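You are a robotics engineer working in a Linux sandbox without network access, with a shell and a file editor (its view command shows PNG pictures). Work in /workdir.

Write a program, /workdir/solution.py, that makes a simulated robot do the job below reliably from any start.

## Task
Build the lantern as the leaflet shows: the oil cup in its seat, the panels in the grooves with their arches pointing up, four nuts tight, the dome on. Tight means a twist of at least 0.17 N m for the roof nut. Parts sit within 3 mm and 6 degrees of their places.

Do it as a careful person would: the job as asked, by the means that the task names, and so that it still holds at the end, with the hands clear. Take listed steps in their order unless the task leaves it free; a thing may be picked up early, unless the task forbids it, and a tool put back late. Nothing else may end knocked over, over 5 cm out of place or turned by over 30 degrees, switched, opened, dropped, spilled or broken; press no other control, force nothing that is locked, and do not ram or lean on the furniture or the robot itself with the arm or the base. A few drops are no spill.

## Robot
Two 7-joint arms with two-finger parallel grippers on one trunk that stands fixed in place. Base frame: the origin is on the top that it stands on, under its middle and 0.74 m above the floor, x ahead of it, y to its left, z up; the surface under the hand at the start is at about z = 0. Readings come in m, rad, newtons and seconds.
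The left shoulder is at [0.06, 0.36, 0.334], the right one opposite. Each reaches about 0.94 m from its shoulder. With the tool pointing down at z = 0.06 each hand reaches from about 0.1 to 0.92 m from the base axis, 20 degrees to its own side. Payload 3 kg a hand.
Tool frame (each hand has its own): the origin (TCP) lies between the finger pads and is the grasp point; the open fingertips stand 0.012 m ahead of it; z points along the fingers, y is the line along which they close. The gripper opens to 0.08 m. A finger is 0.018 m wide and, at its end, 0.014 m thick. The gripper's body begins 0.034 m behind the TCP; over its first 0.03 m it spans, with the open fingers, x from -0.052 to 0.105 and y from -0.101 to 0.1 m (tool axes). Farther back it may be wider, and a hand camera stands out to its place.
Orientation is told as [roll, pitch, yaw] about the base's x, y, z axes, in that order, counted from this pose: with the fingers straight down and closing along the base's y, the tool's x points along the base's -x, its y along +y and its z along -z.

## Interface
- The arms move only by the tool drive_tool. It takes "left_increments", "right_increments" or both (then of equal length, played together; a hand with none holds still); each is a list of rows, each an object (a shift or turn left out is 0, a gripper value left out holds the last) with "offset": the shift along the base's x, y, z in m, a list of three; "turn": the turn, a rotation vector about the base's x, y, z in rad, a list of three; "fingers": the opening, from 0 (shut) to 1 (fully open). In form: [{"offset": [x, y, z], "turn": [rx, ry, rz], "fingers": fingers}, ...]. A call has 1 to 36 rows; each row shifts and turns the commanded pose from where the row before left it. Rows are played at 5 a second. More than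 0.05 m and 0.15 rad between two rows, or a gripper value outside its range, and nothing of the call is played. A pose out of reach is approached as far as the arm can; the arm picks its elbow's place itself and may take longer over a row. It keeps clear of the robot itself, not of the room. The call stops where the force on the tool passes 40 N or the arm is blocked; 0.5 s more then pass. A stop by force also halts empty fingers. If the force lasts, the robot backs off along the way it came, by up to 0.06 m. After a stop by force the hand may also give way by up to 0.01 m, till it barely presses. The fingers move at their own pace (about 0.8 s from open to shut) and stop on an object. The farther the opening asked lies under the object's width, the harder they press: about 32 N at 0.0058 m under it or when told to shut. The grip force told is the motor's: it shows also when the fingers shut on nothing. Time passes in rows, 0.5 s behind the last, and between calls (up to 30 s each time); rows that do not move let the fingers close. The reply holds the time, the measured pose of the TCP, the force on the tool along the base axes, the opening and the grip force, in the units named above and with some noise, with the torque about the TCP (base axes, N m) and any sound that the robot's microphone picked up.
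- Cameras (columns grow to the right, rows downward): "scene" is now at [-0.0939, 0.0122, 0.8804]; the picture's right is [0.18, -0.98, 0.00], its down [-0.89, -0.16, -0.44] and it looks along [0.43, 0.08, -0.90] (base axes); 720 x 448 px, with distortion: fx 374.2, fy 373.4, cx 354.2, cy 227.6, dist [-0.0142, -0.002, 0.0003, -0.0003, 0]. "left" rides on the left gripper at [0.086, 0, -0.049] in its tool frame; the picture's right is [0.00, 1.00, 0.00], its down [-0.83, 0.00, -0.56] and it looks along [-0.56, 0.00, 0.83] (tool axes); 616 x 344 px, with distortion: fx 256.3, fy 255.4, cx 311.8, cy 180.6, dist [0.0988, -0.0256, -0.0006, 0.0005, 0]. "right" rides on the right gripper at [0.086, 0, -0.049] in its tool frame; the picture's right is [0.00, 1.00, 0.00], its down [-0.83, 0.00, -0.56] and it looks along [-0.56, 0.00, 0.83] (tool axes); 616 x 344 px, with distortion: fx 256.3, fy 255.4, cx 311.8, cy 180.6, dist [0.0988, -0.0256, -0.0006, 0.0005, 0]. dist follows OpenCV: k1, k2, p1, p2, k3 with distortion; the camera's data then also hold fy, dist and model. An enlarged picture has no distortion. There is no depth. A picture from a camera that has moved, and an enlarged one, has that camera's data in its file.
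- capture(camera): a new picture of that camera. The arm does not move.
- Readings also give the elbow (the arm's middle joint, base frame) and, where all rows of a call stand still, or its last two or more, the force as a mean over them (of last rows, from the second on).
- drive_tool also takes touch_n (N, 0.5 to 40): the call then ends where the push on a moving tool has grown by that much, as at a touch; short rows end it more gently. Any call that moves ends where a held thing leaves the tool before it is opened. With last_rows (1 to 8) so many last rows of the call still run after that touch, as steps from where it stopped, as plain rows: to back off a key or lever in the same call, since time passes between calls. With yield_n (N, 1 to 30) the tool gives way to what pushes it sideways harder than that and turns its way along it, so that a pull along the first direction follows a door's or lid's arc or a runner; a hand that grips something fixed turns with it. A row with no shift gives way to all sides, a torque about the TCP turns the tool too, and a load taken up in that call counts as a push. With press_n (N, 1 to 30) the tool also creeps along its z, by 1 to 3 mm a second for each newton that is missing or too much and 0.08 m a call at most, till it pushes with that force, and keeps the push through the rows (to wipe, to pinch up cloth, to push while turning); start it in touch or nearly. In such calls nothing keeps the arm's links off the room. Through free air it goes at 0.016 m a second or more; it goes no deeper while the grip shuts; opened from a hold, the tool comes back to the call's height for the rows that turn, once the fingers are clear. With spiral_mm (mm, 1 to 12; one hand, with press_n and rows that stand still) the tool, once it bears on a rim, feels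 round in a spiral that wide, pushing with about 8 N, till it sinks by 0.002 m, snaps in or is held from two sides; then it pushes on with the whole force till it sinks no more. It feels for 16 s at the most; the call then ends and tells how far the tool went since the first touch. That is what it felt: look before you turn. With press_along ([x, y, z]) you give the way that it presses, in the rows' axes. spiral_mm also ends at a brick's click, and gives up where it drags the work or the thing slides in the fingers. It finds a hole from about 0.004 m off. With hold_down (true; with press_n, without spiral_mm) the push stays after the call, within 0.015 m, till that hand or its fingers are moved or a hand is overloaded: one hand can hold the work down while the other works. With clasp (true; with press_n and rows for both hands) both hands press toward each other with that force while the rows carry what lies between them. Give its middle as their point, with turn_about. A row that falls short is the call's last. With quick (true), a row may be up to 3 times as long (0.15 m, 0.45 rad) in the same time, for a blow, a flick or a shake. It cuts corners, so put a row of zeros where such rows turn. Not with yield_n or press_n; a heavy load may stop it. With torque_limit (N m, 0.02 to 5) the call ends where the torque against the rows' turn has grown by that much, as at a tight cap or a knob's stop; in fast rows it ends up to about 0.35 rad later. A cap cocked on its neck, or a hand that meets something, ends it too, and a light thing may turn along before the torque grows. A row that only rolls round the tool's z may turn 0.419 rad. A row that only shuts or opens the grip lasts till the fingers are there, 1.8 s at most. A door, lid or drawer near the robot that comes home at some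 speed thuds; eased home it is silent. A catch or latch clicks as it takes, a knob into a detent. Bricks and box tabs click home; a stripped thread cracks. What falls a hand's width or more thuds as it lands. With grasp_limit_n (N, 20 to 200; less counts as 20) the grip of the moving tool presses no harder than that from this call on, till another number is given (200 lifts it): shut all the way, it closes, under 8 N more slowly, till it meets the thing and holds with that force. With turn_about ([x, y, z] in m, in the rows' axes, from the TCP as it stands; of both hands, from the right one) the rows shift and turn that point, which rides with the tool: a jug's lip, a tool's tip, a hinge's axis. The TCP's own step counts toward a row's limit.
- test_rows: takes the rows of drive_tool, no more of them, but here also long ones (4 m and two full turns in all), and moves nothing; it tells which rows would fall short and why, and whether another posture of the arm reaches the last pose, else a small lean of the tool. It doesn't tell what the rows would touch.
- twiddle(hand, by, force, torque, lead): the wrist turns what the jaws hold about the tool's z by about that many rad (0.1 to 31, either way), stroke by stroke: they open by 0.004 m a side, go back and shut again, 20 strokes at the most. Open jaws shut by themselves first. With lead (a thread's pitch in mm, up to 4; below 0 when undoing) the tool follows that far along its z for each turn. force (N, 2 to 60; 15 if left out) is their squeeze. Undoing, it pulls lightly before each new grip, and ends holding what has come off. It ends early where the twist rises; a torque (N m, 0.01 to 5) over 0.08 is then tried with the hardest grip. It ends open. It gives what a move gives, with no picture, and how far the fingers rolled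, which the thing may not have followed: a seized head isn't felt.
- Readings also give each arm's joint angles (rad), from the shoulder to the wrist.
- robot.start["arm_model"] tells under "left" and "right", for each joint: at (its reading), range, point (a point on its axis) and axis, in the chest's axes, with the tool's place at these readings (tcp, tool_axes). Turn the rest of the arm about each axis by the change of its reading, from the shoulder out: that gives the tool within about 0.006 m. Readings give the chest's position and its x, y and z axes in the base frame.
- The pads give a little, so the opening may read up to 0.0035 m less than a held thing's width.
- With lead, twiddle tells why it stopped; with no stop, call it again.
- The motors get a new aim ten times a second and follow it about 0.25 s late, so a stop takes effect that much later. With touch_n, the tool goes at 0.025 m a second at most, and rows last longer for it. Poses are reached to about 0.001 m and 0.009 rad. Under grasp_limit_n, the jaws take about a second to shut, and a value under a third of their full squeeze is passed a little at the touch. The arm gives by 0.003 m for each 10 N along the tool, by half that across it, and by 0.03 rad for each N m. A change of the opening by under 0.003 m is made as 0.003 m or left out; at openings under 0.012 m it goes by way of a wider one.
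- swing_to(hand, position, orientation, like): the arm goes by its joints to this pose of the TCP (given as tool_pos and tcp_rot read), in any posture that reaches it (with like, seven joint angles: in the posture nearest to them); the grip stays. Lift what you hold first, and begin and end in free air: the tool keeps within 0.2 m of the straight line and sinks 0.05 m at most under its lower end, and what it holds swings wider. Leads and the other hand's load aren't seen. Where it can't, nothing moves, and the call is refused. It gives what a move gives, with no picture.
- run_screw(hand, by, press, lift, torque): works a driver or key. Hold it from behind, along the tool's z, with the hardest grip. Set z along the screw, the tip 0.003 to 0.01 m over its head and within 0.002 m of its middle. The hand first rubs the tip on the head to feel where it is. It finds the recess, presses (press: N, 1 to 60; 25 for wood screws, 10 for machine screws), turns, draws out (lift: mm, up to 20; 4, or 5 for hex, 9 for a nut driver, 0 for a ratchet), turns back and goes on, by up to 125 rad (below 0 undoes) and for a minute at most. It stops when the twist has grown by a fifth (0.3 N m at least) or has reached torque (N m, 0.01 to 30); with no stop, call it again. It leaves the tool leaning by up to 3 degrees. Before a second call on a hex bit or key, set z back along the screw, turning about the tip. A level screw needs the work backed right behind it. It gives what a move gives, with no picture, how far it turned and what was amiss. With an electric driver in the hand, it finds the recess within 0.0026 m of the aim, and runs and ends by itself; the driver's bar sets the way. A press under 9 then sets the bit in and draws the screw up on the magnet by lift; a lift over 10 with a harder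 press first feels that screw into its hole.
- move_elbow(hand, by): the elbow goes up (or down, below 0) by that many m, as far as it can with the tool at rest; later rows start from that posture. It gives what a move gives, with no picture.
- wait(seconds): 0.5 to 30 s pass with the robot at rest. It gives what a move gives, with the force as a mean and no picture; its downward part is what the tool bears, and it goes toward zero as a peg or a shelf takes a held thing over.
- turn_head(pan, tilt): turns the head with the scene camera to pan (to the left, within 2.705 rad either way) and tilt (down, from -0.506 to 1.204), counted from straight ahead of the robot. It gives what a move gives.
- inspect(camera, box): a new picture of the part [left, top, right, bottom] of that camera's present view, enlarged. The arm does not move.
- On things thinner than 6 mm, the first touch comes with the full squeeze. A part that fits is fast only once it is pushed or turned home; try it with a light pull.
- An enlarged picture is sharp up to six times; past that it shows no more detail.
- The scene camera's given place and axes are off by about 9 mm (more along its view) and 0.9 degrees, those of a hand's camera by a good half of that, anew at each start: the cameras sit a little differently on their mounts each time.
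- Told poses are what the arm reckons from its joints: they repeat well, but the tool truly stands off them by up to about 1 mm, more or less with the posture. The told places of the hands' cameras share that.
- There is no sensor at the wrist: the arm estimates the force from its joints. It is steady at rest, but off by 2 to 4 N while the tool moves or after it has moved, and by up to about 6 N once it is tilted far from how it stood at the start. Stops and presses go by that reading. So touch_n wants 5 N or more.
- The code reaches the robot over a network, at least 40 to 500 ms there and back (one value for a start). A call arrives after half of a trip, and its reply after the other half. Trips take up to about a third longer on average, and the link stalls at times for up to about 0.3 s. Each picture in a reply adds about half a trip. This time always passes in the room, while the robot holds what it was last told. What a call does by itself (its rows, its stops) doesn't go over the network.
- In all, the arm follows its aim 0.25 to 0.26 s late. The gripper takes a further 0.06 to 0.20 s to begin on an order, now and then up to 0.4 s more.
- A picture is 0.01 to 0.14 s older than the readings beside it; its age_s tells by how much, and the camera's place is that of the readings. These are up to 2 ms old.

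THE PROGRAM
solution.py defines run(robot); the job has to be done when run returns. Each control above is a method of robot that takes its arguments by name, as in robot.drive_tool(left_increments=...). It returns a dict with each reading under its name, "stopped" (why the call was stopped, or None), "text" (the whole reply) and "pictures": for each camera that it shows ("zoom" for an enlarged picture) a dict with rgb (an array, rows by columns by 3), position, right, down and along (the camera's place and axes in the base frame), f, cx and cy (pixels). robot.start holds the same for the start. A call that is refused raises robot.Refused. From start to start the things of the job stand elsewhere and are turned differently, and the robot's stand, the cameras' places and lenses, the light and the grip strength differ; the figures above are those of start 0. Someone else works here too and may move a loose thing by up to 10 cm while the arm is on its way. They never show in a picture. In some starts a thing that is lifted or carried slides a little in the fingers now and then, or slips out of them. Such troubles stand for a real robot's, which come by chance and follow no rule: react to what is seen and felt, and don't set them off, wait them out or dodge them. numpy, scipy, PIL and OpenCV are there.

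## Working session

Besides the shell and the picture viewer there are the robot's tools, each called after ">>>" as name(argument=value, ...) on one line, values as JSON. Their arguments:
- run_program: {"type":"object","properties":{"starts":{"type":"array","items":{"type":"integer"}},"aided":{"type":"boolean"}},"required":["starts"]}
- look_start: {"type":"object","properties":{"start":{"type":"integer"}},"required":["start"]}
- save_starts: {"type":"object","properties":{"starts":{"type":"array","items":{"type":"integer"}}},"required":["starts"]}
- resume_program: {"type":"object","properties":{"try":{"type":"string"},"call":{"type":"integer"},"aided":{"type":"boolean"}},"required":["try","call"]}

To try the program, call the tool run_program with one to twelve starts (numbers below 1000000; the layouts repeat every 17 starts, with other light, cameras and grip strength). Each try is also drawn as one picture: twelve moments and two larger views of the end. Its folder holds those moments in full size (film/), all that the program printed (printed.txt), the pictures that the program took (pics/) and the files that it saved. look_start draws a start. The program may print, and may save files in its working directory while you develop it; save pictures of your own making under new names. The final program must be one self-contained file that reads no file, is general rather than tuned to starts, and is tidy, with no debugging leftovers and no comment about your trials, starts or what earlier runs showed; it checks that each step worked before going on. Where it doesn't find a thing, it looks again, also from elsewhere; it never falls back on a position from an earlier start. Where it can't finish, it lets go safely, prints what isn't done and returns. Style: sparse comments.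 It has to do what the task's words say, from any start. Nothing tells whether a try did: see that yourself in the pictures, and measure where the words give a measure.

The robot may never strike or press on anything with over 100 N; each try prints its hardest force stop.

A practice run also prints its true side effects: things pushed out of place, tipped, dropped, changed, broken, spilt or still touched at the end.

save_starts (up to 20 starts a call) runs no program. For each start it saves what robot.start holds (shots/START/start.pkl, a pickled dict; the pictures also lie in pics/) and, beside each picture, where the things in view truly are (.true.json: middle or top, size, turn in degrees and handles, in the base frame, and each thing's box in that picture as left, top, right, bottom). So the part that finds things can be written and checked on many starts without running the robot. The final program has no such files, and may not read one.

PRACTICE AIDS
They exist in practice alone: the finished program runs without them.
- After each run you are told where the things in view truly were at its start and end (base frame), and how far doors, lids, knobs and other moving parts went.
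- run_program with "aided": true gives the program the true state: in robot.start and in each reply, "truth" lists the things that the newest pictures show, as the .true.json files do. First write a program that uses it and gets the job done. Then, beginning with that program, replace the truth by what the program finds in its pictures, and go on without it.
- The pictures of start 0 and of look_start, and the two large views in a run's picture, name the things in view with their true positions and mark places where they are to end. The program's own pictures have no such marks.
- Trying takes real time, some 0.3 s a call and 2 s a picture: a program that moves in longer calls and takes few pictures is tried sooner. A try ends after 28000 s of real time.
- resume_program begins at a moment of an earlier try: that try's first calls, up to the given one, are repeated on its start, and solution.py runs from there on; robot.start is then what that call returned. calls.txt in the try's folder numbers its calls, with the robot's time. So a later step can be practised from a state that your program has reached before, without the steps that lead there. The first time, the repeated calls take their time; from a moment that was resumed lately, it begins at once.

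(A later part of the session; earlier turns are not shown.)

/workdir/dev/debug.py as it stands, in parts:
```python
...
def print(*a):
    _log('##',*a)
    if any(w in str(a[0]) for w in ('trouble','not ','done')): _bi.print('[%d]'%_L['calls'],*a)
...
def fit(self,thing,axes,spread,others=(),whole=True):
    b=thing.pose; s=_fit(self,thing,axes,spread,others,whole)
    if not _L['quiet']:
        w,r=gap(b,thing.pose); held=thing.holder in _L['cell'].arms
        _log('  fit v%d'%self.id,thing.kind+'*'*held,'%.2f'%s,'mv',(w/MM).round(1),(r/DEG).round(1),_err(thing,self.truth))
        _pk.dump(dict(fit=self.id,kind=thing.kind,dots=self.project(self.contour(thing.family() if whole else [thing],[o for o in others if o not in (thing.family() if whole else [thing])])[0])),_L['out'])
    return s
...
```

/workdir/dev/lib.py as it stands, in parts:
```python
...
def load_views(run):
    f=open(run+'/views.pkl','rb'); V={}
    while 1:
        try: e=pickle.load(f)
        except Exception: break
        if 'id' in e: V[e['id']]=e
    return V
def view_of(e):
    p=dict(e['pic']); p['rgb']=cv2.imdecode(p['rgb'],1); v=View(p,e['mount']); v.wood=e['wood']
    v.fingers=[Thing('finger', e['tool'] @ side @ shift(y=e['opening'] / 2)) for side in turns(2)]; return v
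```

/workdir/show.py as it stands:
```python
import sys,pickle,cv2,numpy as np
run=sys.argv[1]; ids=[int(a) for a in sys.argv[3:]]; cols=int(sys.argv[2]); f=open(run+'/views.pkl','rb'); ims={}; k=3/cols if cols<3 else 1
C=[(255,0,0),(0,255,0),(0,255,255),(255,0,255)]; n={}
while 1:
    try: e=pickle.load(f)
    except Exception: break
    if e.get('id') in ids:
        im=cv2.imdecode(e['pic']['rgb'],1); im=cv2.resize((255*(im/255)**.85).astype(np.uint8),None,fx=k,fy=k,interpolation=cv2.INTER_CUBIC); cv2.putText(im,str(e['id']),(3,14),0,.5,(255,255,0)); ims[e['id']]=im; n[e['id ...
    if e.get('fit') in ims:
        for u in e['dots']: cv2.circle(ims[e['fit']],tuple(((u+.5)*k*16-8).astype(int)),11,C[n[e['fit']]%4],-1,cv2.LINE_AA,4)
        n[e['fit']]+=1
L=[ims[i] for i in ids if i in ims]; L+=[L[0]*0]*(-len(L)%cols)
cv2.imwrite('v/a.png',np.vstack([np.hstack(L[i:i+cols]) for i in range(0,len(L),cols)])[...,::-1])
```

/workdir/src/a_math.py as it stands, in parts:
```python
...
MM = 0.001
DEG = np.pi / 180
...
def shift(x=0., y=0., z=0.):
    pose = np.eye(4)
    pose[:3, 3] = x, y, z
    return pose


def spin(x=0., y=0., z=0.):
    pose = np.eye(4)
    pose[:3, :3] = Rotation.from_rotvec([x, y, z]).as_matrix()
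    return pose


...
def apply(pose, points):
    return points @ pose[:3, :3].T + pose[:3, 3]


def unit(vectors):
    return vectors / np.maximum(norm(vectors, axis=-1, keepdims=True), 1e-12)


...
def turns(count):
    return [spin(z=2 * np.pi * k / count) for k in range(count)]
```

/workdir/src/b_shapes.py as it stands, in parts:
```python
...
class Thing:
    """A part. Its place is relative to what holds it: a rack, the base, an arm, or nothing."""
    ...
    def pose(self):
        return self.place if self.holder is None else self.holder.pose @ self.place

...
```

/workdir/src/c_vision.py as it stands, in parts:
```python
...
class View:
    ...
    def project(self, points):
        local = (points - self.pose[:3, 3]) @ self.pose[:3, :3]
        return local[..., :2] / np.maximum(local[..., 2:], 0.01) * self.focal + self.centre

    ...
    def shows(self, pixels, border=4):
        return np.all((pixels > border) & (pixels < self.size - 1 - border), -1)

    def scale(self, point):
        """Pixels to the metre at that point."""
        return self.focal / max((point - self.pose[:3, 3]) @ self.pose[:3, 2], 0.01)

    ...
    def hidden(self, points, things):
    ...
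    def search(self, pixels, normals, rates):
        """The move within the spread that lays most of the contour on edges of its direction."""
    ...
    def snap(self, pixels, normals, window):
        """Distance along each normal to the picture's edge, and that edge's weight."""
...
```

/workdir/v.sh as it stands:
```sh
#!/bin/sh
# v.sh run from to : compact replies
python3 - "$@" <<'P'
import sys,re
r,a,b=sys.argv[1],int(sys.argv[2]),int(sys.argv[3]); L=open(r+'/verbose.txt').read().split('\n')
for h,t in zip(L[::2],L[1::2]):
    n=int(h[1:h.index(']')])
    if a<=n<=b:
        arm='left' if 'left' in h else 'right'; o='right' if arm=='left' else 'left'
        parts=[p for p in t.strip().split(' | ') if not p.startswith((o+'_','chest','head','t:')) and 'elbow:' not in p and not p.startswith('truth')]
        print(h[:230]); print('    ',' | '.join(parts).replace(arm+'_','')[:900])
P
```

```bash
cd /workdir && awk -F'[][ ]' '($2>=485&&$2<=556)' runs/023_start21/log.txt | cut -c1-150 | head -75
```

```text
[485 764s]   fit v485 panel* 0.58 mv [0.6 0.4 0.1] [ 0.2 -0.5 -0.2] err [-0.1  1.8  0.5] 0.3 tilt 0.5/0
[485 764s]   fit v485 panel* 0.66 mv [ 6.   9.7 18.7] [ 4.4 -3.1 -0. ] err [ 3.2  7.8 18.8] 0.5 tilt 5.3/0
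[485 764s]   fit v485 base 0.64 mv [ 0.  -0.2 -0. ] [0. 0. 0.] err [-0.7  0.8  0. ] -0.2 tilt 0.0/0
[485 764s]   fit v485 post 0.64 mv [-0.1  0.   0. ] [-0.1 -0.1 -0.2] err [-1.3  0.8 -0.5] -0.7 tilt 0.2/0
[485 764s]   fit v485 post 0.73 mv [ 0.4 -0.4 -0. ] [-0.3 -0.4  0.5] err [ 0.1  0.8 -0.5] -0.5 tilt 0.2/0
[491 776s] ## panel left [0.4 0.6 0.2] [ 0.  -1.1  0.5]
[491 776s] release right panel base 
[495 780s]   fit v495 base 0.64 mv [ 0.2 -0.5  0. ] [0. 0. 0.] err [-0.6  0.4  0. ] -0.2 tilt 0.0/0
[495 780s]   fit v495 panel 0.73 mv [ 0.7 -0.4 -0. ] [-0.  -0.1  0. ] err [-0.1  1.2 -0.5] -0.1 tilt 0.1/0
[495 780s] choose ('panel', 0.72, 'right', array([ 0.96,  0.7 ,  0.03,  1.38,  0.07,  0.87, -0.38]), 'tilt 12') cpu 1.2
[495 780s] fetch panel right  
[498 788s]   fit v498 panel rack 0.72 mv [ 1.3  0.1 -0. ] [0.  0.  0.3] 
[500 790s]   fit v500 panel 0.74 mv [-0.3 -1.7 -0. ] [ 0.1  0.1 -0. ] err [-0.3  0.4 -0.5] 0.6 tilt 0.2/0
[506 800s] insert right panel 
[507 800s]   fit v507 panel* 0.62 mv [ 0.5 -0.1  0.3] [-0.1 -0.3  0.1] err [0.7 0.3 0.2] -0.0 tilt 0.6/1
[507 800s]   fit v507 panel* 0.63 mv [ 2.2 -1.1 -0.8] [-0.8 -1.7  0.1] err [ 1.3 -0.1 -0.9] -0.0 tilt 2.1/1
[507 800s]   fit v507 base 0.73 mv [ 0.1 -0.2  0. ] [ 0.   0.  -0.1] err [-0.4  0.2  0. ] -0.3 tilt 0.0/0
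[509 802s]   fit v509 panel* 0.54 mv [ 0.6 -0.4  0.2] [-0.3 -0.4  0. ] err [1.3 0.1 0.1] -0.0 tilt 0.1/0
[509 802s]   fit v509 panel* 0.73 mv [11.4 -6.8 21.5] [-3.3 -5.4  0.3] err [ 8.1 -3.9 21.3] 0.2 tilt 6.0/0
[509 802s]   fit v509 base 0.71 mv [0.  0.3 0. ] [0. 0. 0.] err [-0.4  0.4  0. ] -0.3 tilt 0.0/0
[509 802s]   fit v509 post 0.72 mv [-0.2 -0.1  0. ] [-0.   0.1  0.4] err [ 0.1  0.3 -0.5] 0.7 tilt 0.3/0
[509 802s]   fit v509 post 0.70 mv [ 0.  -0.1 -0. ] [-0.  -0.   0.4] err [-0.7  0.9 -0.5] 0.4 tilt 0.3/0
[514 811s] ## panel left [-0.2 -0.1 22.6] [ 1.3 -4.4  2.3]
[517 815s]   fit v517 panel* 0.72 mv [-0.  -0.4  0.1] [-0.4  0.1 -0. ] err [ 8.  -4.3 20.2] -0.1 tilt 0.7/5
[517 815s]   fit v517 panel* 0.72 mv [ 1.8 -1.4  5.3] [-0.5 -0.2 -0. ] err [ 9.7 -5.1 25.4] -0.1 tilt 0.6/5
[517 815s]   fit v517 base 0.34 mv [-2.7 -0.1  0. ] [ 0.  0. -0.] err [ 0.9 -4.6  0. ] -7.3 tilt 0.0/0
[517 815s]   fit v517 post 0.52 mv [-0.8 -0.1  0. ] [-0.9 -0.5  1.8] err [ 7.2 -3.9 -0.5] -5.6 tilt 0.8/1
[517 815s]   fit v517 post 0.21 mv [ 0.2 -0.3 -0. ] [0.5 0.3 0.1] err [  3.2 -13.   -0.5] -7.6 tilt 0.8/0
[522 824s] ## panel left [ 1.9 -0.6 22.3] [ 2.  -2.8  1.7]
[525 827s]   fit v525 panel* 0.79 mv [0.8 0.4 0.2] [ 0.1 -0.4 -0.1] err [ 9.1 -4.6 20.3] -0.1 tilt 0.4/4
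[525 827s]   fit v525 panel* 0.80 mv [ 4.5 -1.9  0.7] [-2.2 -4.1 -0. ] err [ 9.9 -5.2 20.6] -0.1 tilt 4.6/4
[525 827s]   fit v525 base 0.33 mv [-1.6  1.3  0. ] [ 0.  0. -0.] err [-0.7 -3.3  0. ] -7.3 tilt 0.0/0
[525 827s]   fit v525 post 0.58 mv [-0.2 -0.1  0. ] [-0.  -0.   1.3] err [ 5.3 -2.7 -0.5] -4.3 tilt 0.9/1
[525 827s]   fit v525 post 0.23 mv [ 0.6 -0.4 -0. ] [ 0.4  0.8 -0. ] err [  3.9 -12.6  -0.5] -7.6 tilt 1.7/0
[530 836s] ## panel left [ 2.  -0.6 23.7] [ 0.8 -3.1  1.8]
[533 840s]   fit v533 panel* 0.76 mv [ 0.1 -0.3  0.2] [-0.1 -0.1 -0.1] err [ 8.4 -4.4 20.4] -0.3 tilt 0.1/4
[533 840s]   fit v533 panel* 0.78 mv [ 2.1 -1.5  4.3] [-0.6 -0.9 -0.1] err [ 9.7 -5.2 24.5] -0.2 tilt 1.0/4
[533 840s]   fit v533 base 0.35 mv [-0.7 -0.4 -0. ] [0.  0.  0.1] err [-1.4 -3.7  0. ] -7.3 tilt 0.0/0
[533 840s]   fit v533 post 0.64 mv [-0.6  1.1 -0. ] [-0.3 -1.1  0.6] err [ 4.8 -2.7 -0.5] -3.6 tilt 1.7/4
[533 840s]   fit v533 post 0.18 mv [ 0.4  0.1 -0. ] [-0.1  0.5 -2.1] err [  4.1 -12.9  -0.6] -9.6 tilt 2.1/0
[538 850s] ## panel left [ 1.6 -1.1 22. ] [ 1.7 -3.1 -0.7]
[541 853s]   fit v541 panel* 0.77 mv [ 0.5 -0.2  0.3] [-0.2 -0.3 -0. ] err [ 8.2 -4.3 20.5] 0.4 tilt 0.6/3
[541 853s]   fit v541 panel* 0.78 mv [ 4.1 -2.4  5.1] [-1.6 -2.6  0. ] err [10.  -5.4 25.2] 0.4 tilt 3.2/3
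[541 853s]   fit v541 base 0.32 mv [-0.8 -1.  -0. ] [ 0.  0. -0.] err [-0.2 -6.7  0. ] -9.3 tilt 0.0/0
[541 853s]   fit v541 post 0.26 mv [-0.4  0.1  0. ] [-0.2 -0.6 -2.8] err [  4.3 -17.7  -0.5] -14.4 tilt 1.6/0
[541 853s]   fit v541 post 0.56 mv [-0.1  0.2 -0. ] [-0.1  0.   0.5] err [ 6.  -2.5 -0.5] -5.1 tilt 1.8/0
[546 862s] ## panel left [-0.2 -0.  24.4] [ 0.1 -1.9  0.7]
[549 865s]   fit v549 panel* 0.74 mv [ 0.3 -0.2  0.2] [-0.2 -0.2  0. ] err [ 8.5 -4.8 20.8] 0.2 tilt 0.5/3
[549 865s]   fit v549 panel* 0.75 mv [ 3.4 -2.1  2.5] [-1.7 -2.7  0. ] err [ 9.6 -5.4 23. ] 0.2 tilt 3.4/3
[549 865s]   fit v549 base 0.33 mv [-0.9  0.5  0. ] [0. 0. 0.] err [-1.1 -6.2  0. ] -9.3 tilt 0.0/0
[549 865s]   fit v549 post 0.20 mv [-0.1  0.1  0. ] [-0.1 -0.1 -0.2] err [  3.1 -17.   -0.5] -14.6 tilt 1.4/0
[549 865s]   fit v549 post 0.55 mv [-0.5  0.7 -0. ] [-0.2 -0.8 -1.8] err [ 5.7 -3.  -0.6] -6.8 tilt 2.5/4
[554 874s] ## panel left [ 0.4 -0.1 20.6] [ 0.5 -4.4 -0.1]
[555 877s] ## trouble: the panel does not go into its place
[555 877s] recover
[556 878s] ## trouble: the panel cannot be brought to its place as it is held
[556 878s] recover
[556 878s] ## trouble: the panel cannot be brought to its place as it is held
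[556 878s] recover
[556 878s] ## trouble: the panel cannot be brought to its place as it is held
[556 878s] recover
[556 878s] ## trouble: the panel cannot be brought to its place as it is held
[556 878s] recover
[556 878s] ## trouble: the panel cannot be brought to its place as it is held
[556 878s] recover
[556 878s] ## trouble: the panel cannot be brought to its place as it is held
[556 878s] recover
[556 878s] ## trouble: the panel cannot be brought to its place as it is held
[556 878s] recover
[556 878s] ## not finished: the panel could not be mounted
[556 878s] END cpu 95.655928648
```

```bash
cd /workdir && cat > held.py <<'E'
import sys,re,numpy as np
np.set_printoptions(precision=1,suppress=True)
for run in sys.argv[1:]:
    seen=set(); out=[]
    for l in open(run+'/log.txt'):
        m=re.search(r'fit v(\d+) (\w+)\* ([\d.]+) mv \[(.*?)\] \[(.*?)\] err \[(.*?)\] (\S+) tilt (\S+)/(\d+)',l)
        if m and m[1] not in seen:
            seen.add(m[1]); mv,err=(np.array(m[k].split(),float) for k in(4,6)); out.append('%s%s %s %s/%s'%(m[2],m[1],err-mv,m[8],m[9]))
    print(run,' | '.join(out))
E
python3 held.py runs/023_start21 runs/023_start5 | fold -w 220; grep -n "grooves" -B5 runs/023_start5/log.txt | cut -c1-140 | head -24; grep -A1 REFUSED runs/023_start5/log.txt | cut -c1-400
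```

```text
runs/023_start21 nut55 [ 0.6  1.  -0.1] 93.4/92 | nut99 [ 0.2 -0.1  0.3] 16.2/16 | nut121 [ 0.3 -0.7  1.1] 93.0/95 | cup313 [ 1.5 -1.2 -3.6] 0.5/1 | cup315 [ 0.6  0.9 -0.7] 0.2/0 | post336 [ 0.3 -0.6 -0.4] 0.2/0 | post33
8 [-0.2  0.3 -0.5] 0.1/0 | post357 [1.1 0.3 0.4] 0.2/0 | post359 [ 0.  -0.3 -0.2] 0.6/0 | post380 [0.4 0.4 0. ] 0.2/0 | post382 [-0.5  0.6 -0.1] 0.2/0 | post401 [ 0.7 -0.3 -0.5] 0.2/1 | post403 [-0.6  0.8  0.3] 0.1/0 | p
anel423 [-0.1 -0.4 -0.5] 0.1/0 | panel425 [-1.2 -0.7  0. ] 0.6/0 | panel446 [ 1.5 -1.5  0. ] 0.1/0 | panel448 [ 1.  -0.8  0.5] 0.7/0 | panel483 [ 0.5  1.2 -0.8] 0.8/1 | panel485 [-0.7  1.4  0.4] 0.5/0 | panel507 [ 0.2  0
.4 -0.1] 0.6/1 | panel509 [ 0.7  0.5 -0.1] 0.1/0 | panel517 [ 8.  -3.9 20.1] 0.7/5 | panel525 [ 8.3 -5.  20.1] 0.4/4 | panel533 [ 8.3 -4.1 20.2] 0.1/4 | panel541 [ 7.7 -4.1 20.2] 0.6/3 | panel549 [ 8.2 -4.6 20.6] 0.5/3
runs/023_start5 nut38 [-1.2  0.5 -0.1] 15.9/16 | nut59 [-0.7  0.3 -0.7] 92.9/93 | nut79 [-0.4  0.2  0.9] 16.3/16 | nut102 [-0.8  0.3  1.1] 16.1/16 | nut136 [-0.3  0.   1.8] 15.0/13 | cup156 [ 0.4 -0.2 -0.5] 0.3/0 | cup15
8 [-0.5  0.7 -1.1] 0.1/0 | post180 [-0.8 -0.4  0.7] 0.5/1 | post182 [-0.8 -2.1 -1.4] 0.8/0 | post221 [ 0.1  0.1 -0.3] 0.2/1 | post223 [-1.1 -1.7 -0.9] 0.2/1 | post244 [-2.6  0.8  0.2] 0.1/1 | post246 [-1.2  0.1  0.9] 0.2
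/0 | post267 [-0.2 -1.2 -0.1] 0.3/0 | post269 [-1.5 -0.6 -0.3] 0.3/0 | panel289 [-1.3  0.2 -0.4] 0.3/0 | panel291 [-1.2 -0.   0.4] 0.4/0 | panel312 [-0.7  1.3 -0.2] 0.0/0 | panel314 [-1.3  1.1 -0.4] 0.2/0 | panel321 [-1.
7  0.3  0.5] 0.1/0 | panel328 [-1.3  0.4 -0.1] 0.3/0 | panel349 [0.4 1.5 0.4] 0.3/0 | panel351 [-2.   0.9 -0.2] 0.2/0 | panel360 [-1.6  1.9  0.8] 0.1/0 | panel381 [ 0.4 -0.5 -0.5] 0.2/0 | panel383 [0.8 1.1 0.8] 0.4/0 | p
anel391 [ 0.4  0.6 -0.2] 0.1/1
139-[193 283s]   fit v193 post rack 0.72 mv [-0.2  0.1  0. ] [0.  0.  0.1] 
140-[195 284s]   fit v195 post 0.70 mv [ 0.1 -0.   0. ] [ 0.4  0.5 -0.6] err [-0.  -0.6 -0.5] -0.7 tilt 0.6/0
141-[195 284s]   fit v195 post 0.67 mv [ 0.1 -0.   0. ] [ 0.4  0.5 -0.7] err [-0.  -0.6 -0.5] 89.1 tilt 0.6/0
142-[195 284s]   fit v195 post 0.67 mv [0.2 0.1 0. ] [ 0.5  0.5 -0.2] err [-0.  -0.5 -0.5] 179.6 tilt 0.7/0
143-[195 284s]   fit v195 post 0.73 mv [0.1 0.  0. ] [ 0.5  0.5 -0. ] err [-0.  -0.5 -0.5] -90.2 tilt 0.7/0
144:[195 284s] ## trouble: the post has its grooves on other sides than was planned for
--
148-[199 290s]   fit v199 post rack 0.71 mv [0.  0.3 0. ] [ 0.  0. -0.] 
149-[201 291s]   fit v201 post 0.71 mv [-0.2 -0.1  0. ] [ 0.  -0.1 -0.2] err [-0.3 -0.4 -0.5] -90.4 tilt 0.7/0
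150-[201 291s]   fit v201 post 0.71 mv [-0.2 -0.1  0. ] [ 0.  -0.  -0.7] err [-0.3 -0.4 -0.5] -0.9 tilt 0.6/0
151-[201 291s]   fit v201 post 0.67 mv [-0.3 -0.1  0. ] [-0.  -0.  -0.8] err [-0.3 -0.4 -0.5] 89.0 tilt 0.6/0
152-[201 291s]   fit v201 post 0.65 mv [-0.2 -0.   0. ] [ 0.  -0.1 -0.4] err [-0.3 -0.3 -0.5] 179.4 tilt 0.6/0
153:[201 291s] ## trouble: the post has its grooves on other sides than was planned for
--
157-[205 296s]   fit v205 post rack 0.72 mv [0.1 0.3 0. ] [0. 0. 0.] 
158-[207 297s]   fit v207 post 0.68 mv [-0.2 -0.4 -0. ] [-0.   0.   0.2] err [-0.3 -0.5 -0.5] -0.7 tilt 0.6/0
159-[207 297s]   fit v207 post 0.65 mv [-0.1 -0.4 -0. ] [-0.  0.  0.] err [-0.3 -0.5 -0.5] 89.2 tilt 0.6/0
160-[207 297s]   fit v207 post 0.66 mv [-0.1 -0.3 -0. ] [-0.  -0.   0.2] err [-0.3 -0.4 -0.5] 179.4 tilt 0.6/0
161-[207 297s]   fit v207 post 0.71 mv [-0.1 -0.3 -0. ] [-0.  -0.   0.4] err [-0.3 -0.5 -0.5] -90.4 tilt 0.6/0
162:[207 297s] ## trouble: the post has its grooves on other sides than was planned for
[232 328s] REFUSED swing_to {'hand': 'right', 'position': [0.19, 0.189, 0.232], 'orientation': [0.0, -0.0, 1.062], 'like': [0.257, 0.375, 1.132, 2.112, -0.433, 0.911, 0.575]} [array([ 0.02, -0.75, -0.01,  2.  , -0.01,  1.89, -1.75]), array([ 0.44,  0.1 ,  0.53,  2.39, -0.21,  0.78, -0.22])]
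[232 328s] ## trouble: swing_to was refused: it found no way there; nothing moved
```

```bash
cd /workdir && python3 show.py runs/023_start5 3 195 201 207 && cp v/a.png v/b.png && python3 show.py runs/023_start21 3 509 135 156 && python3 -c "
import cv2,numpy as np
cv2.imwrite('v/a.png',np.vstack([cv2.imread('v/b.png'),cv2.imread('v/a.png')]))"; ./v.sh runs/023_start5 229 232 | cut -c1-330
```

```text
[229] drive_tool {'right_increments': '3 rows sum [ 0.  0. 30.] [0. 0. 0.] []'} 
     tool_pos: [0.4153, -0.1498, 0.1232] | tcp_rot: [0.002, 0.012, 1.546] | contact_force: [-0.2, -1.7, -2.0] | wrist_torque: [0.33, -0.02, -0.06] | opening: 0.0279 | grasp_force: 0.1 | joint angles: [0.517, 0.033, 0.017, 2.683, -0.023, 0.433, -0.991] | right joints allow a turn about the tool's z of: [2.967, -2.618]
[230] drive_tool {'right_increments': '2 rows sum [ 0.  0. 70.] [0. 0. 0.] []'} 
     tool_pos: [0.4154, -0.1494, 0.1925] | tcp_rot: [0.002, 0.012, 1.546] | contact_force: [0.8, -1.2, -0.8] | wrist_torque: [0.02, 0.01, -0.03] | opening: 0.0279 | grasp_force: 0.1 | joint angles: [0.515, -0.159, 0.023, 2.662, -0.009, 0.648, -1.002] | right joints allow a turn about the tool's z of: [3.142, -2.618]
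[232] swing_to {'hand': 'right', 'position': [0.341, 0.026, 0.174], 'orientation': [-0.051, 0.131, 1.341], 'like': [0.386, 0.108, 0.577, 2.387, -0.221, 0.779, -0.214]} 
     tool_pos: [0.3402, 0.0271, 0.1748] | tcp_rot: [-0.054, 0.129, 1.347] | contact_force: [0.7, -1.4, 0.3] | wrist_torque: [0.16, -0.13, 0.0] | opening: 0.0279 | grasp_force: 0.0 | joint angles: [0.438, 0.103, 0.527, 2.388, -0.215, 0.777, -0.223]
```

View /workdir/v/a.png

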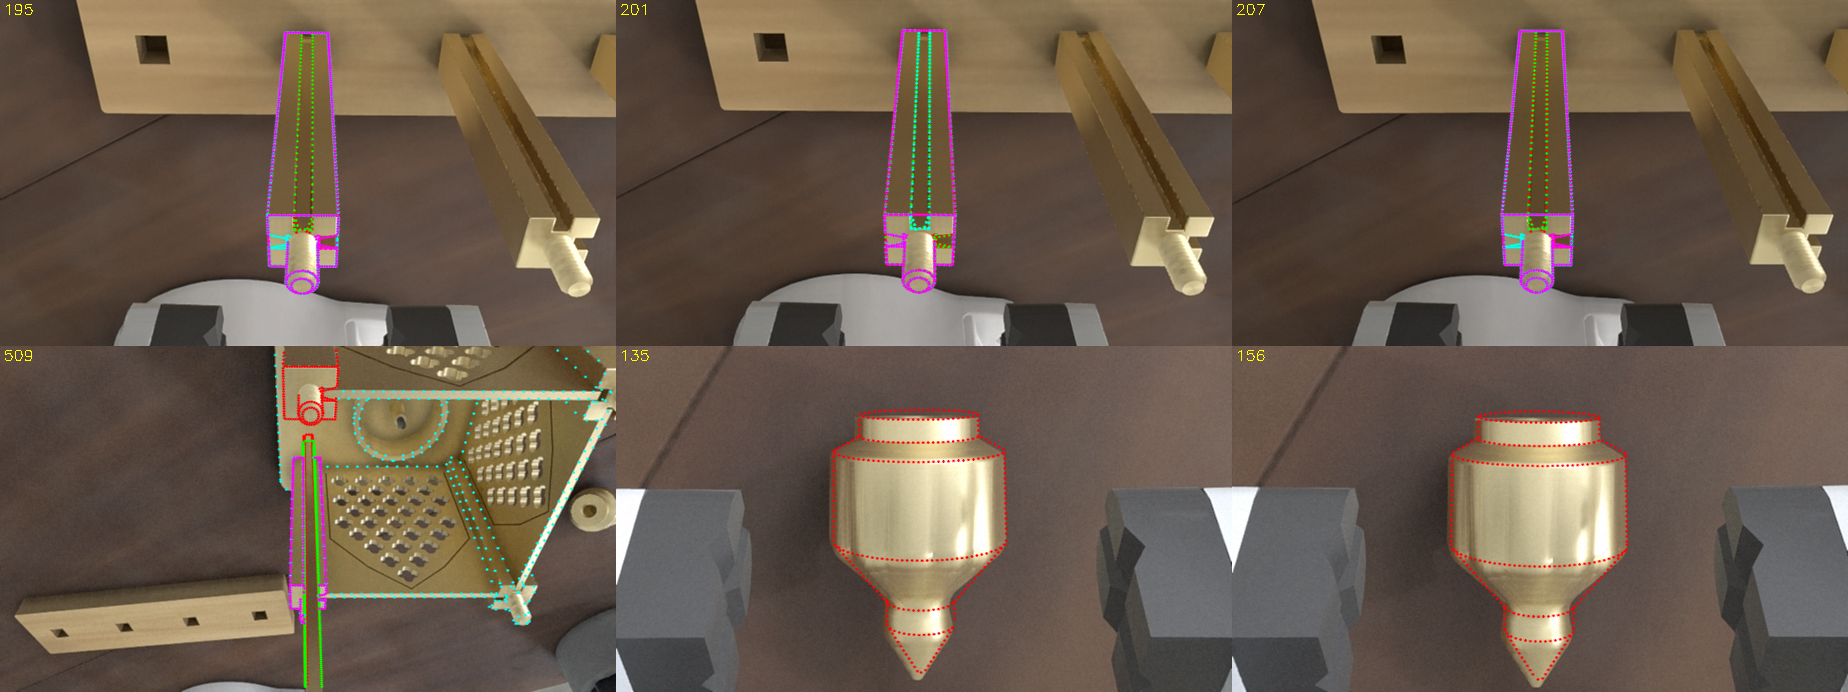

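```bash
cd /workdir && cat > dev/g1.py <<'E'
exec(open('/workdir/dev/lib.py').read())
import re
for run in sys.argv[1:]:
    V=load_views(run); L=open(run+'/log.txt').read().split('\n'); ids=[]
    for a,b in zip(L,L[1:]):
        m=re.search(r'fit v(\d+) post [\d]',b)
        if m and 'post rack' in a: ids.append(int(m[1]))
    for i in ids:
        e=V[i]; v=view_of(e); t=min([u for u in e['truth'] if u['name']=='grooved post'],key=lambda u:norm(u['centre']-e['tool'][:3,3]))
        th=Thing('post',shift(t['centre'][0]-.0007,t['centre'][1],.006)@spin(z=t['yaw']*DEG)); v.fit(th,th.pose,[.002,.002,0,.015,.015,.1])
        def level(P):
            P=apply(th.pose,P*MM); P=P[~v.hidden(P+[0,0,.0002],[th])] if len(P) else P
            return map_coordinates(v.image.mean(2),v.project(P).T[::-1],order=1) if len(P) else np.zeros(0)
        out=[]
        for q in turns(4):
            g=np.array([(x,y,103) for x in(4.2,5.2,6.2) for y in(-.8,0,.8)],float); f=np.array([(x,y,103) for x in(4.2,5.2,6.2) for y in(-3.5,3.5)],float)
            a,b=level(apply(q,g)),level(apply(q,f)); out.append(abs(np.median(a)-np.median(b))/np.median(b) if len(a)>2 and len(b) else np.nan)
        print(run[5:],i,np.array(out),'tool tilt %.0f'%(np.arccos(-e['tool'][2,2].clip(-1,1))/DEG))
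E
python3 dev/g1.py runs/023_start5 runs/023_start21 runs/017_start5
cat > dev/s5.py <<'E'
exec(open('/workdir/dev/lib.py').read())
import re
for run in sys.argv[1:]:
    V=load_views(run); ids=sorted({int(m) for m in re.findall(r'fit v(\d+) panel\*',open(run+'/log.txt').read())})[:8]
    for i in ids:
        e=V[i]; v=view_of(e); T=[p for k,p,h in e['state'] if k=='panel' and h in('left','right')][0]
        s=np.sign((v.pose[:3,3]-T[:3,3])@T[:3,0]); z=np.linspace(8,85,40); w=[]
        for sg in(-1,1):
            P=apply(T,MM*np.c_[z*0+37*s,z*0+sg*1.1,z]); px=v.project(P); n=unit(v.project(P+sg*1e-4*T[:3,1])-px); er,wt=v.snap(px,n,4)
            sc=np.array([v.scale(p) for p in P]); w.append(np.where(v.shows(px)&(wt>.5),1.1+er/sc/MM,np.nan))
        print(i,'thick',np.nanmedian(w[0]+w[1]).round(2),'mid',np.nanmedian(w[0]-w[1]).round(2)/2,'opening',e['opening'])
E
python3 dev/s5.py runs/023_start21 runs/017_start5 2>&1 | grep -v Warn
```

```text
023_start5 173 [0.31 0.28 0.01  nan] tool tilt 0
023_start5 195 [0.32 0.3  0.01  nan] tool tilt 0
023_start5 201 [0.31 0.3  0.01  nan] tool tilt 1
023_start5 207 [0.32 0.3  0.    nan] tool tilt 1
023_start5 213 [0.33 0.3  0.01  nan] tool tilt 1
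023_start5 237 [0.25  nan 0.01 0.  ] tool tilt 20
023_start5 259 [0.27  nan 0.   0.  ] tool tilt 20
023_start21 329 [0.23  nan 0.01 0.02] tool tilt 20
023_start21 350 [0.2   nan 0.   0.01] tool tilt 20
023_start21 373 [0.31 0.32 0.    nan] tool tilt 0
023_start21 394 [0.37 0.35 0.    nan] tool tilt 0
017_start5 54 [0.3  0.28 0.01  nan] tool tilt 0
017_start5 76 [0.32 0.3  0.01  nan] tool tilt 0
017_start5 98 [ nan 0.47 0.23 0.  ] tool tilt 0
017_start5 122 [0.27  nan 0.01 0.01] tool tilt 20
423 thick 1.94 mid 0.005 opening 0.0021
425 thick 2.34 mid 0.015 opening 0.0021
446 thick 2.11 mid 0.04 opening 0.0021
448 thick 1.11 mid 0.135 opening 0.0021
483 thick 2.6 mid 0.82 opening 0.0018
485 thick 2.43 mid -0.11 opening 0.0018
507 thick 2.54 mid 0.105 opening 0.0018
509 thick 2.46 mid 0.01 opening 0.0018
152 thick 0.03 mid -0.065 opening 0.0019
156 thick 2.54 mid 0.48 opening 0.0019
176 thick 0.02 mid -0.105 opening 0.0019
180 thick 2.23 mid -0.09 opening 0.0019
200 thick 1.03 mid -0.005 opening 0.0019
204 thick 2.51 mid 0.635 opening 0.0019
224 thick 2.96 mid -0.685 opening 0.0019
228 thick 2.24 mid 0.025 opening 0.0019
```

```bash
cd /workdir; ls; wc -l src/*; cat mk.sh; cat src/a_math.py src/b_shapes.py
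```

```text
__pycache__
dev
held.py
mk.sh
mont.py
pics
pk.py
resume.sh
runs
shots
show.py
solution.py
src
src_old1
start0
v
v.sh
   61 src/a_math.py
  130 src/b_shapes.py
  239 src/c_vision.py
  294 src/d_arm.py
  115 src/e_cell.py
  229 src/f_job.py
  228 src/g_job.py
 1296 total
#!/bin/sh
cd /workdir; if [ "$1" = final ]; then cat src/*.py > solution.py; else cat src/*.py dev/debug.py $1 > solution.py; fi; python3 -m py_compile solution.py
"""Builds the lantern: oil cup, posts, panels, roof, nuts, dome.

Poses are 4 x 4 matrices in the base frame. Parts are found and measured by fitting their
shapes to the hand cameras' pictures; arm, grasp and posture are chosen with a collision model.
"""
import cv2
import numpy as np
from numpy.linalg import inv, norm
from scipy.ndimage import map_coordinates
from scipy.spatial import ConvexHull
from scipy.spatial.transform import Rotation

MM = 0.001
DEG = np.pi / 180
SAME = np.eye(4)
FINGERS_DOWN = np.diag([-1., 1., -1., 1.])
RANDOM = np.random.default_rng(0)


class Trouble(Exception):
    """A step did not go as it should."""


def shift(x=0., y=0., z=0.):
    pose = np.eye(4)
    pose[:3, 3] = x, y, z
    return pose


def spin(x=0., y=0., z=0.):
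    pose = np.eye(4)
    pose[:3, :3] = Rotation.from_rotvec([x, y, z]).as_matrix()
    return pose


def frame(position, axes):
    pose = shift(*position)
    pose[:3, :3] = Rotation.from_matrix(np.transpose(axes)).as_matrix()
    return pose


def apply(pose, points):
    return points @ pose[:3, :3].T + pose[:3, 3]


def unit(vectors):
    return vectors / np.maximum(norm(vectors, axis=-1, keepdims=True), 1e-12)


def gap(start, goal):
    """Shift and rotation vector that lead from one pose to another."""
    turn = goal[..., :3, :3] @ np.swapaxes(start[..., :3, :3], -1, -2)
    return goal[..., :3, 3] - start[..., :3, 3], Rotation.from_matrix(turn).as_rotvec()


def heading(vector):
    return np.arctan2(vector[1], vector[0])


def turns(count):
    return [spin(z=2 * np.pi * k / count) for k in range(count)]


# ---------------------------------------------------------------- shapes (given in mm)

def circle(count=24):
    angle = np.arange(count) * 2 * np.pi / count
    return np.c_[np.cos(angle), np.sin(angle)] * 2 / (1 + np.cos(np.pi / count))


def oblong(x=1., y=1., corner=0.):
    """Outline with these half widths and rounded corners."""
    steps = np.linspace(0, np.pi / 2, 5) if corner else np.zeros(1)
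    signs = (1, 1), (-1, 1), (-1, -1), (1, -1)
    return np.array([(sx * (x - corner) + corner * np.cos(a), sy * (y - corner) + corner * np.sin(a))
                     for k, (sx, sy) in enumerate(signs) for a in steps + k * np.pi / 2])


def slab(outline, low, high, place=SAME):
    return outline, [(0, low), (1, low), (1, high), (0, high)], place


def pit(outline, size, top, depth, x, y):
    return outline, [(1.2 * size, top), (size, top), (size, top - depth)], shift(x * MM, y * MM)


class Shape:
    """Edges and convex pieces of lofts: outlines scaled along a profile of (scale, z)."""

    def __init__(self, *lofts, bulk=()):
        edges, self.pieces = [], []
        for outline, profile, place in lofts:
            rings = apply(place, MM * np.array([np.c_[outline * s, [z] * len(outline)] for s, z in profile]))
            ahead = np.roll(rings, -1, 1)
            faces = unit(np.cross((ahead - rings)[1:] + (ahead - rings)[:-1], np.diff(rings, axis=0)))
            edges.append(np.stack([rings[1:-1], ahead[1:-1], faces[:-1], faces[1:]], 2))
            edges.append(np.stack([rings[:-1], rings[1:], faces, np.roll(faces, 1, 1)], 2))
            self.pieces += [np.vstack(rings[k:k + 2]) for k in range(len(profile) - 1)
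                            if profile[k + 1][1] > profile[k][1]]
        self.edges = np.vstack([part.reshape(-1, 4, 3) for part in edges])
        self.sharp = np.sum(self.edges[:, 2] * self.edges[:, 3], 1) < np.cos(33 * DEG)
        self.planes = [np.unique(ConvexHull(piece).equations.round(6), axis=0) for piece in self.pieces]
        self.points = np.vstack(self.pieces)
        # Rounded boxes for collision checks: half widths, corner radius, bottom, top.
        self.bulk = MM * np.array(bulk, float).reshape(-1, 5)


CORNERS = [(-41, -41), (41, -41), (41, 41), (-41, 41)]
GROOVED = np.array([(-7, -7), (7, -7), (7, -1.8), (3.3, -1.8), (3.3, 1.8), (7, 1.8), (7, 7), (1.8, 7),
                    (1.8, 3.3), (-1.8, 3.3), (-1.8, 7), (-7, 7)])
PANE = np.array([(-35, 0), (35, 0), (37, 4), (37, 91), (-37, 91), (-37, 4)])
SHAPES = {
    'base': Shape(slab(oblong(55, 55, 6.4), 0, 13),
                  (circle(), [(14.7, 13), (14.7, 18), (12.4, 18), (12.4, 13)], SAME),
                  *[pit(oblong(), 4.75, 13, 10, *corner) for corner in CORNERS],
                  bulk=[(55, 55, 7, 0, 13), (15, 15, 15, 0, 18)]),
    'cup': Shape((circle(), [(0, 0), (8.5, 0), (10.9, 1.6), (10.9, 7.2), (18.7, 13.9), (20, 26.4), (17.7, 26.4),
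                             (17, 15)], SAME), bulk=[(20, 20, 20, 0, 30)]),
    'post': Shape((oblong(), [(0, 0), (2.85, 0), (4.35, 1.5), (4.35, 11)], SAME), slab(GROOVED, 11, 103),
                  (circle(16), [(3, 103), (3, 114), (2, 115), (0, 115)], SAME),
                  bulk=[(7, 7, 0, 0, 103), (3, 3, 3, 0, 115)]),
    'panel': Shape(slab(PANE, -1, 1, spin(x=90 * DEG)), bulk=[(37, 2, 0, 0, 91)]),
    'roof': Shape(slab(oblong(55, 55, 6.4), 0, 3.2),
                  (circle(32), [(33, 3.2), (27, 9.2), (27, 17.7), (24.8, 17.7), (24.8, 9)], SAME),
                  *[pit(circle(12), 3.85, 3.2, 3, *corner) for corner in CORNERS],
                  bulk=[(55, 55, 7, 0, 3), (27, 27, 27, 0, 18)]),
    'nut': Shape((circle(), [(0, 0), (8.6, 0), (8.6, 3), (12.3, 5), (12.2, 17), (4.7, 25), (4.7, 28),
                             (0.5, 34), (0, 34)], SAME), bulk=[(12.5, 12.5, 12.5, 0, 33.5)]),
    'dome': Shape((circle(), [(0, 0), (23, 0), (23, 7), (27.3, 7), (27.3, 9), (25, 10.5), (27.9, 18), (28.6, 23),
                              (27.6, 28.5), (20.8, 40), (17.4, 44), (5, 52.5), (5, 54), (7.5, 57), (7.5, 66), (2, 70),
                              (0.6, 78), (0, 78)], SAME),
                  bulk=[(28.5, 28.5, 28.5, 0, 45), (8, 8, 8, 0, 78)]),
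    'post rack': Shape(slab(oblong(100, 25), 0, 17), bulk=[(100, 25, 0, 0, 17)]),
    'panel rack': Shape(slab(oblong(50, 75), 0, 22), bulk=[(50, 75, 0, 0, 22)]),
    'leaflet': Shape(slab(np.array([(0, 0), (193, 0), (96.5, 265)]), 0, 420, spin(x=90 * DEG))),
    'finger': Shape(slab(oblong(9.5, 7.5), -8, 12, shift(y=7 * MM)), slab(oblong(11, 11), -36, -8, shift(y=17 * MM))),
}
RACKED = {'post rack': ('post', [shift(x * MM, 0, 6 * MM) for x in (-78, -26, 26, 78)]),
          'panel rack': ('panel', [shift(0, y * MM, 6 * MM) for y in (-60, -20, 20, 60)])}
# Where the parts belong in the base's frame.
PLACES = {'cup': [shift(z=13 * MM) @ yaw for yaw in turns(24)],
          'post': [side @ shift(-41 * MM, -41 * MM, 2 * MM) for side in turns(4)],
          'panel': [side @ shift(0, -41 * MM, 13 * MM) @ flip for side in turns(4) for flip in turns(2)],
          'roof': [shift(z=105 * MM) @ yaw for yaw in turns(4)],
          'nut': [side @ shift(-41 * MM, -41 * MM, 108 * MM) @ yaw for side in turns(4) for yaw in turns(24)],
          'dome': [shift(z=116 * MM) @ yaw for yaw in turns(24)]}
GROOVE_TOPS = MM * np.array([(5, 0, 103), (0, 5, 103)])
LANTERN = 0.055, 0.055, 0, 0, 0.145
LYING_NUT = shift(-12 * MM, 0, 13 * MM) @ spin(y=93 * DEG)
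# How each part may rest on the table, and the turn after which it looks the same (0 if round).
RESTS = {'base': [(SAME, 90)], 'roof': [(SAME, 90)], 'post rack': [(SAME, 360)], 'panel rack': [(SAME, 180)],
         'cup': [(SAME, 0)], 'dome': [(SAME, 0)], 'nut': [(LYING_NUT, 360), (SAME, 0)]}
# Edges of a pad of the open hand in the tool frame; they tell how the camera sits on its mount.
PAD_EDGES = MM * np.array([
    (7.8, 49.5, 11.6, 7.5, 41.1, 11.7), (9.8, 49.1, 8, 9.7, 49.2, -3),
    (9.2, 47.6, -5.5, -1.8, 47.7, -5.5), (-2.5, 40, 12.8, -6.3, 39.9, 11.7),
    (-7.5, 39.9, 9.6, -8.1, 40, 6.2), (-7.7, 39.8, 0.6, -7.7, 39.9, -4.4),
    (-7.6, 47.5, -5.1, -7.5, 42, -5)]).reshape(-1, 2, 3)


class Thing:
    """A part. Its place is relative to what holds it: a rack, the base, an arm, or nothing."""

    def __init__(self, kind, place=SAME, holder=None):
        self.kind, self.shape, self.load, self.holder = kind, SHAPES[kind], [], None
        self.attach(holder, place)
        if kind in RACKED:
            content, slots = RACKED[kind]
            for slot in slots:
                Thing(content, slot, self)

    @property
    def pose(self):
        return self.place if self.holder is None else self.holder.pose @ self.place

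    def attach(self, holder, place):
        if self.holder is not None:
            self.holder.load.remove(self)
        if holder is not None:
            holder.load.append(self)
        self.holder, self.place = holder, place

    def move(self, pose):
        self.place = pose if self.holder is None else inv(self.holder.pose) @ pose

    def family(self):
        return [self] + [member for thing in self.load for member in thing.family()]


def cloud(things):
    return np.vstack([apply(thing.pose, thing.shape.points) for thing in things])
```

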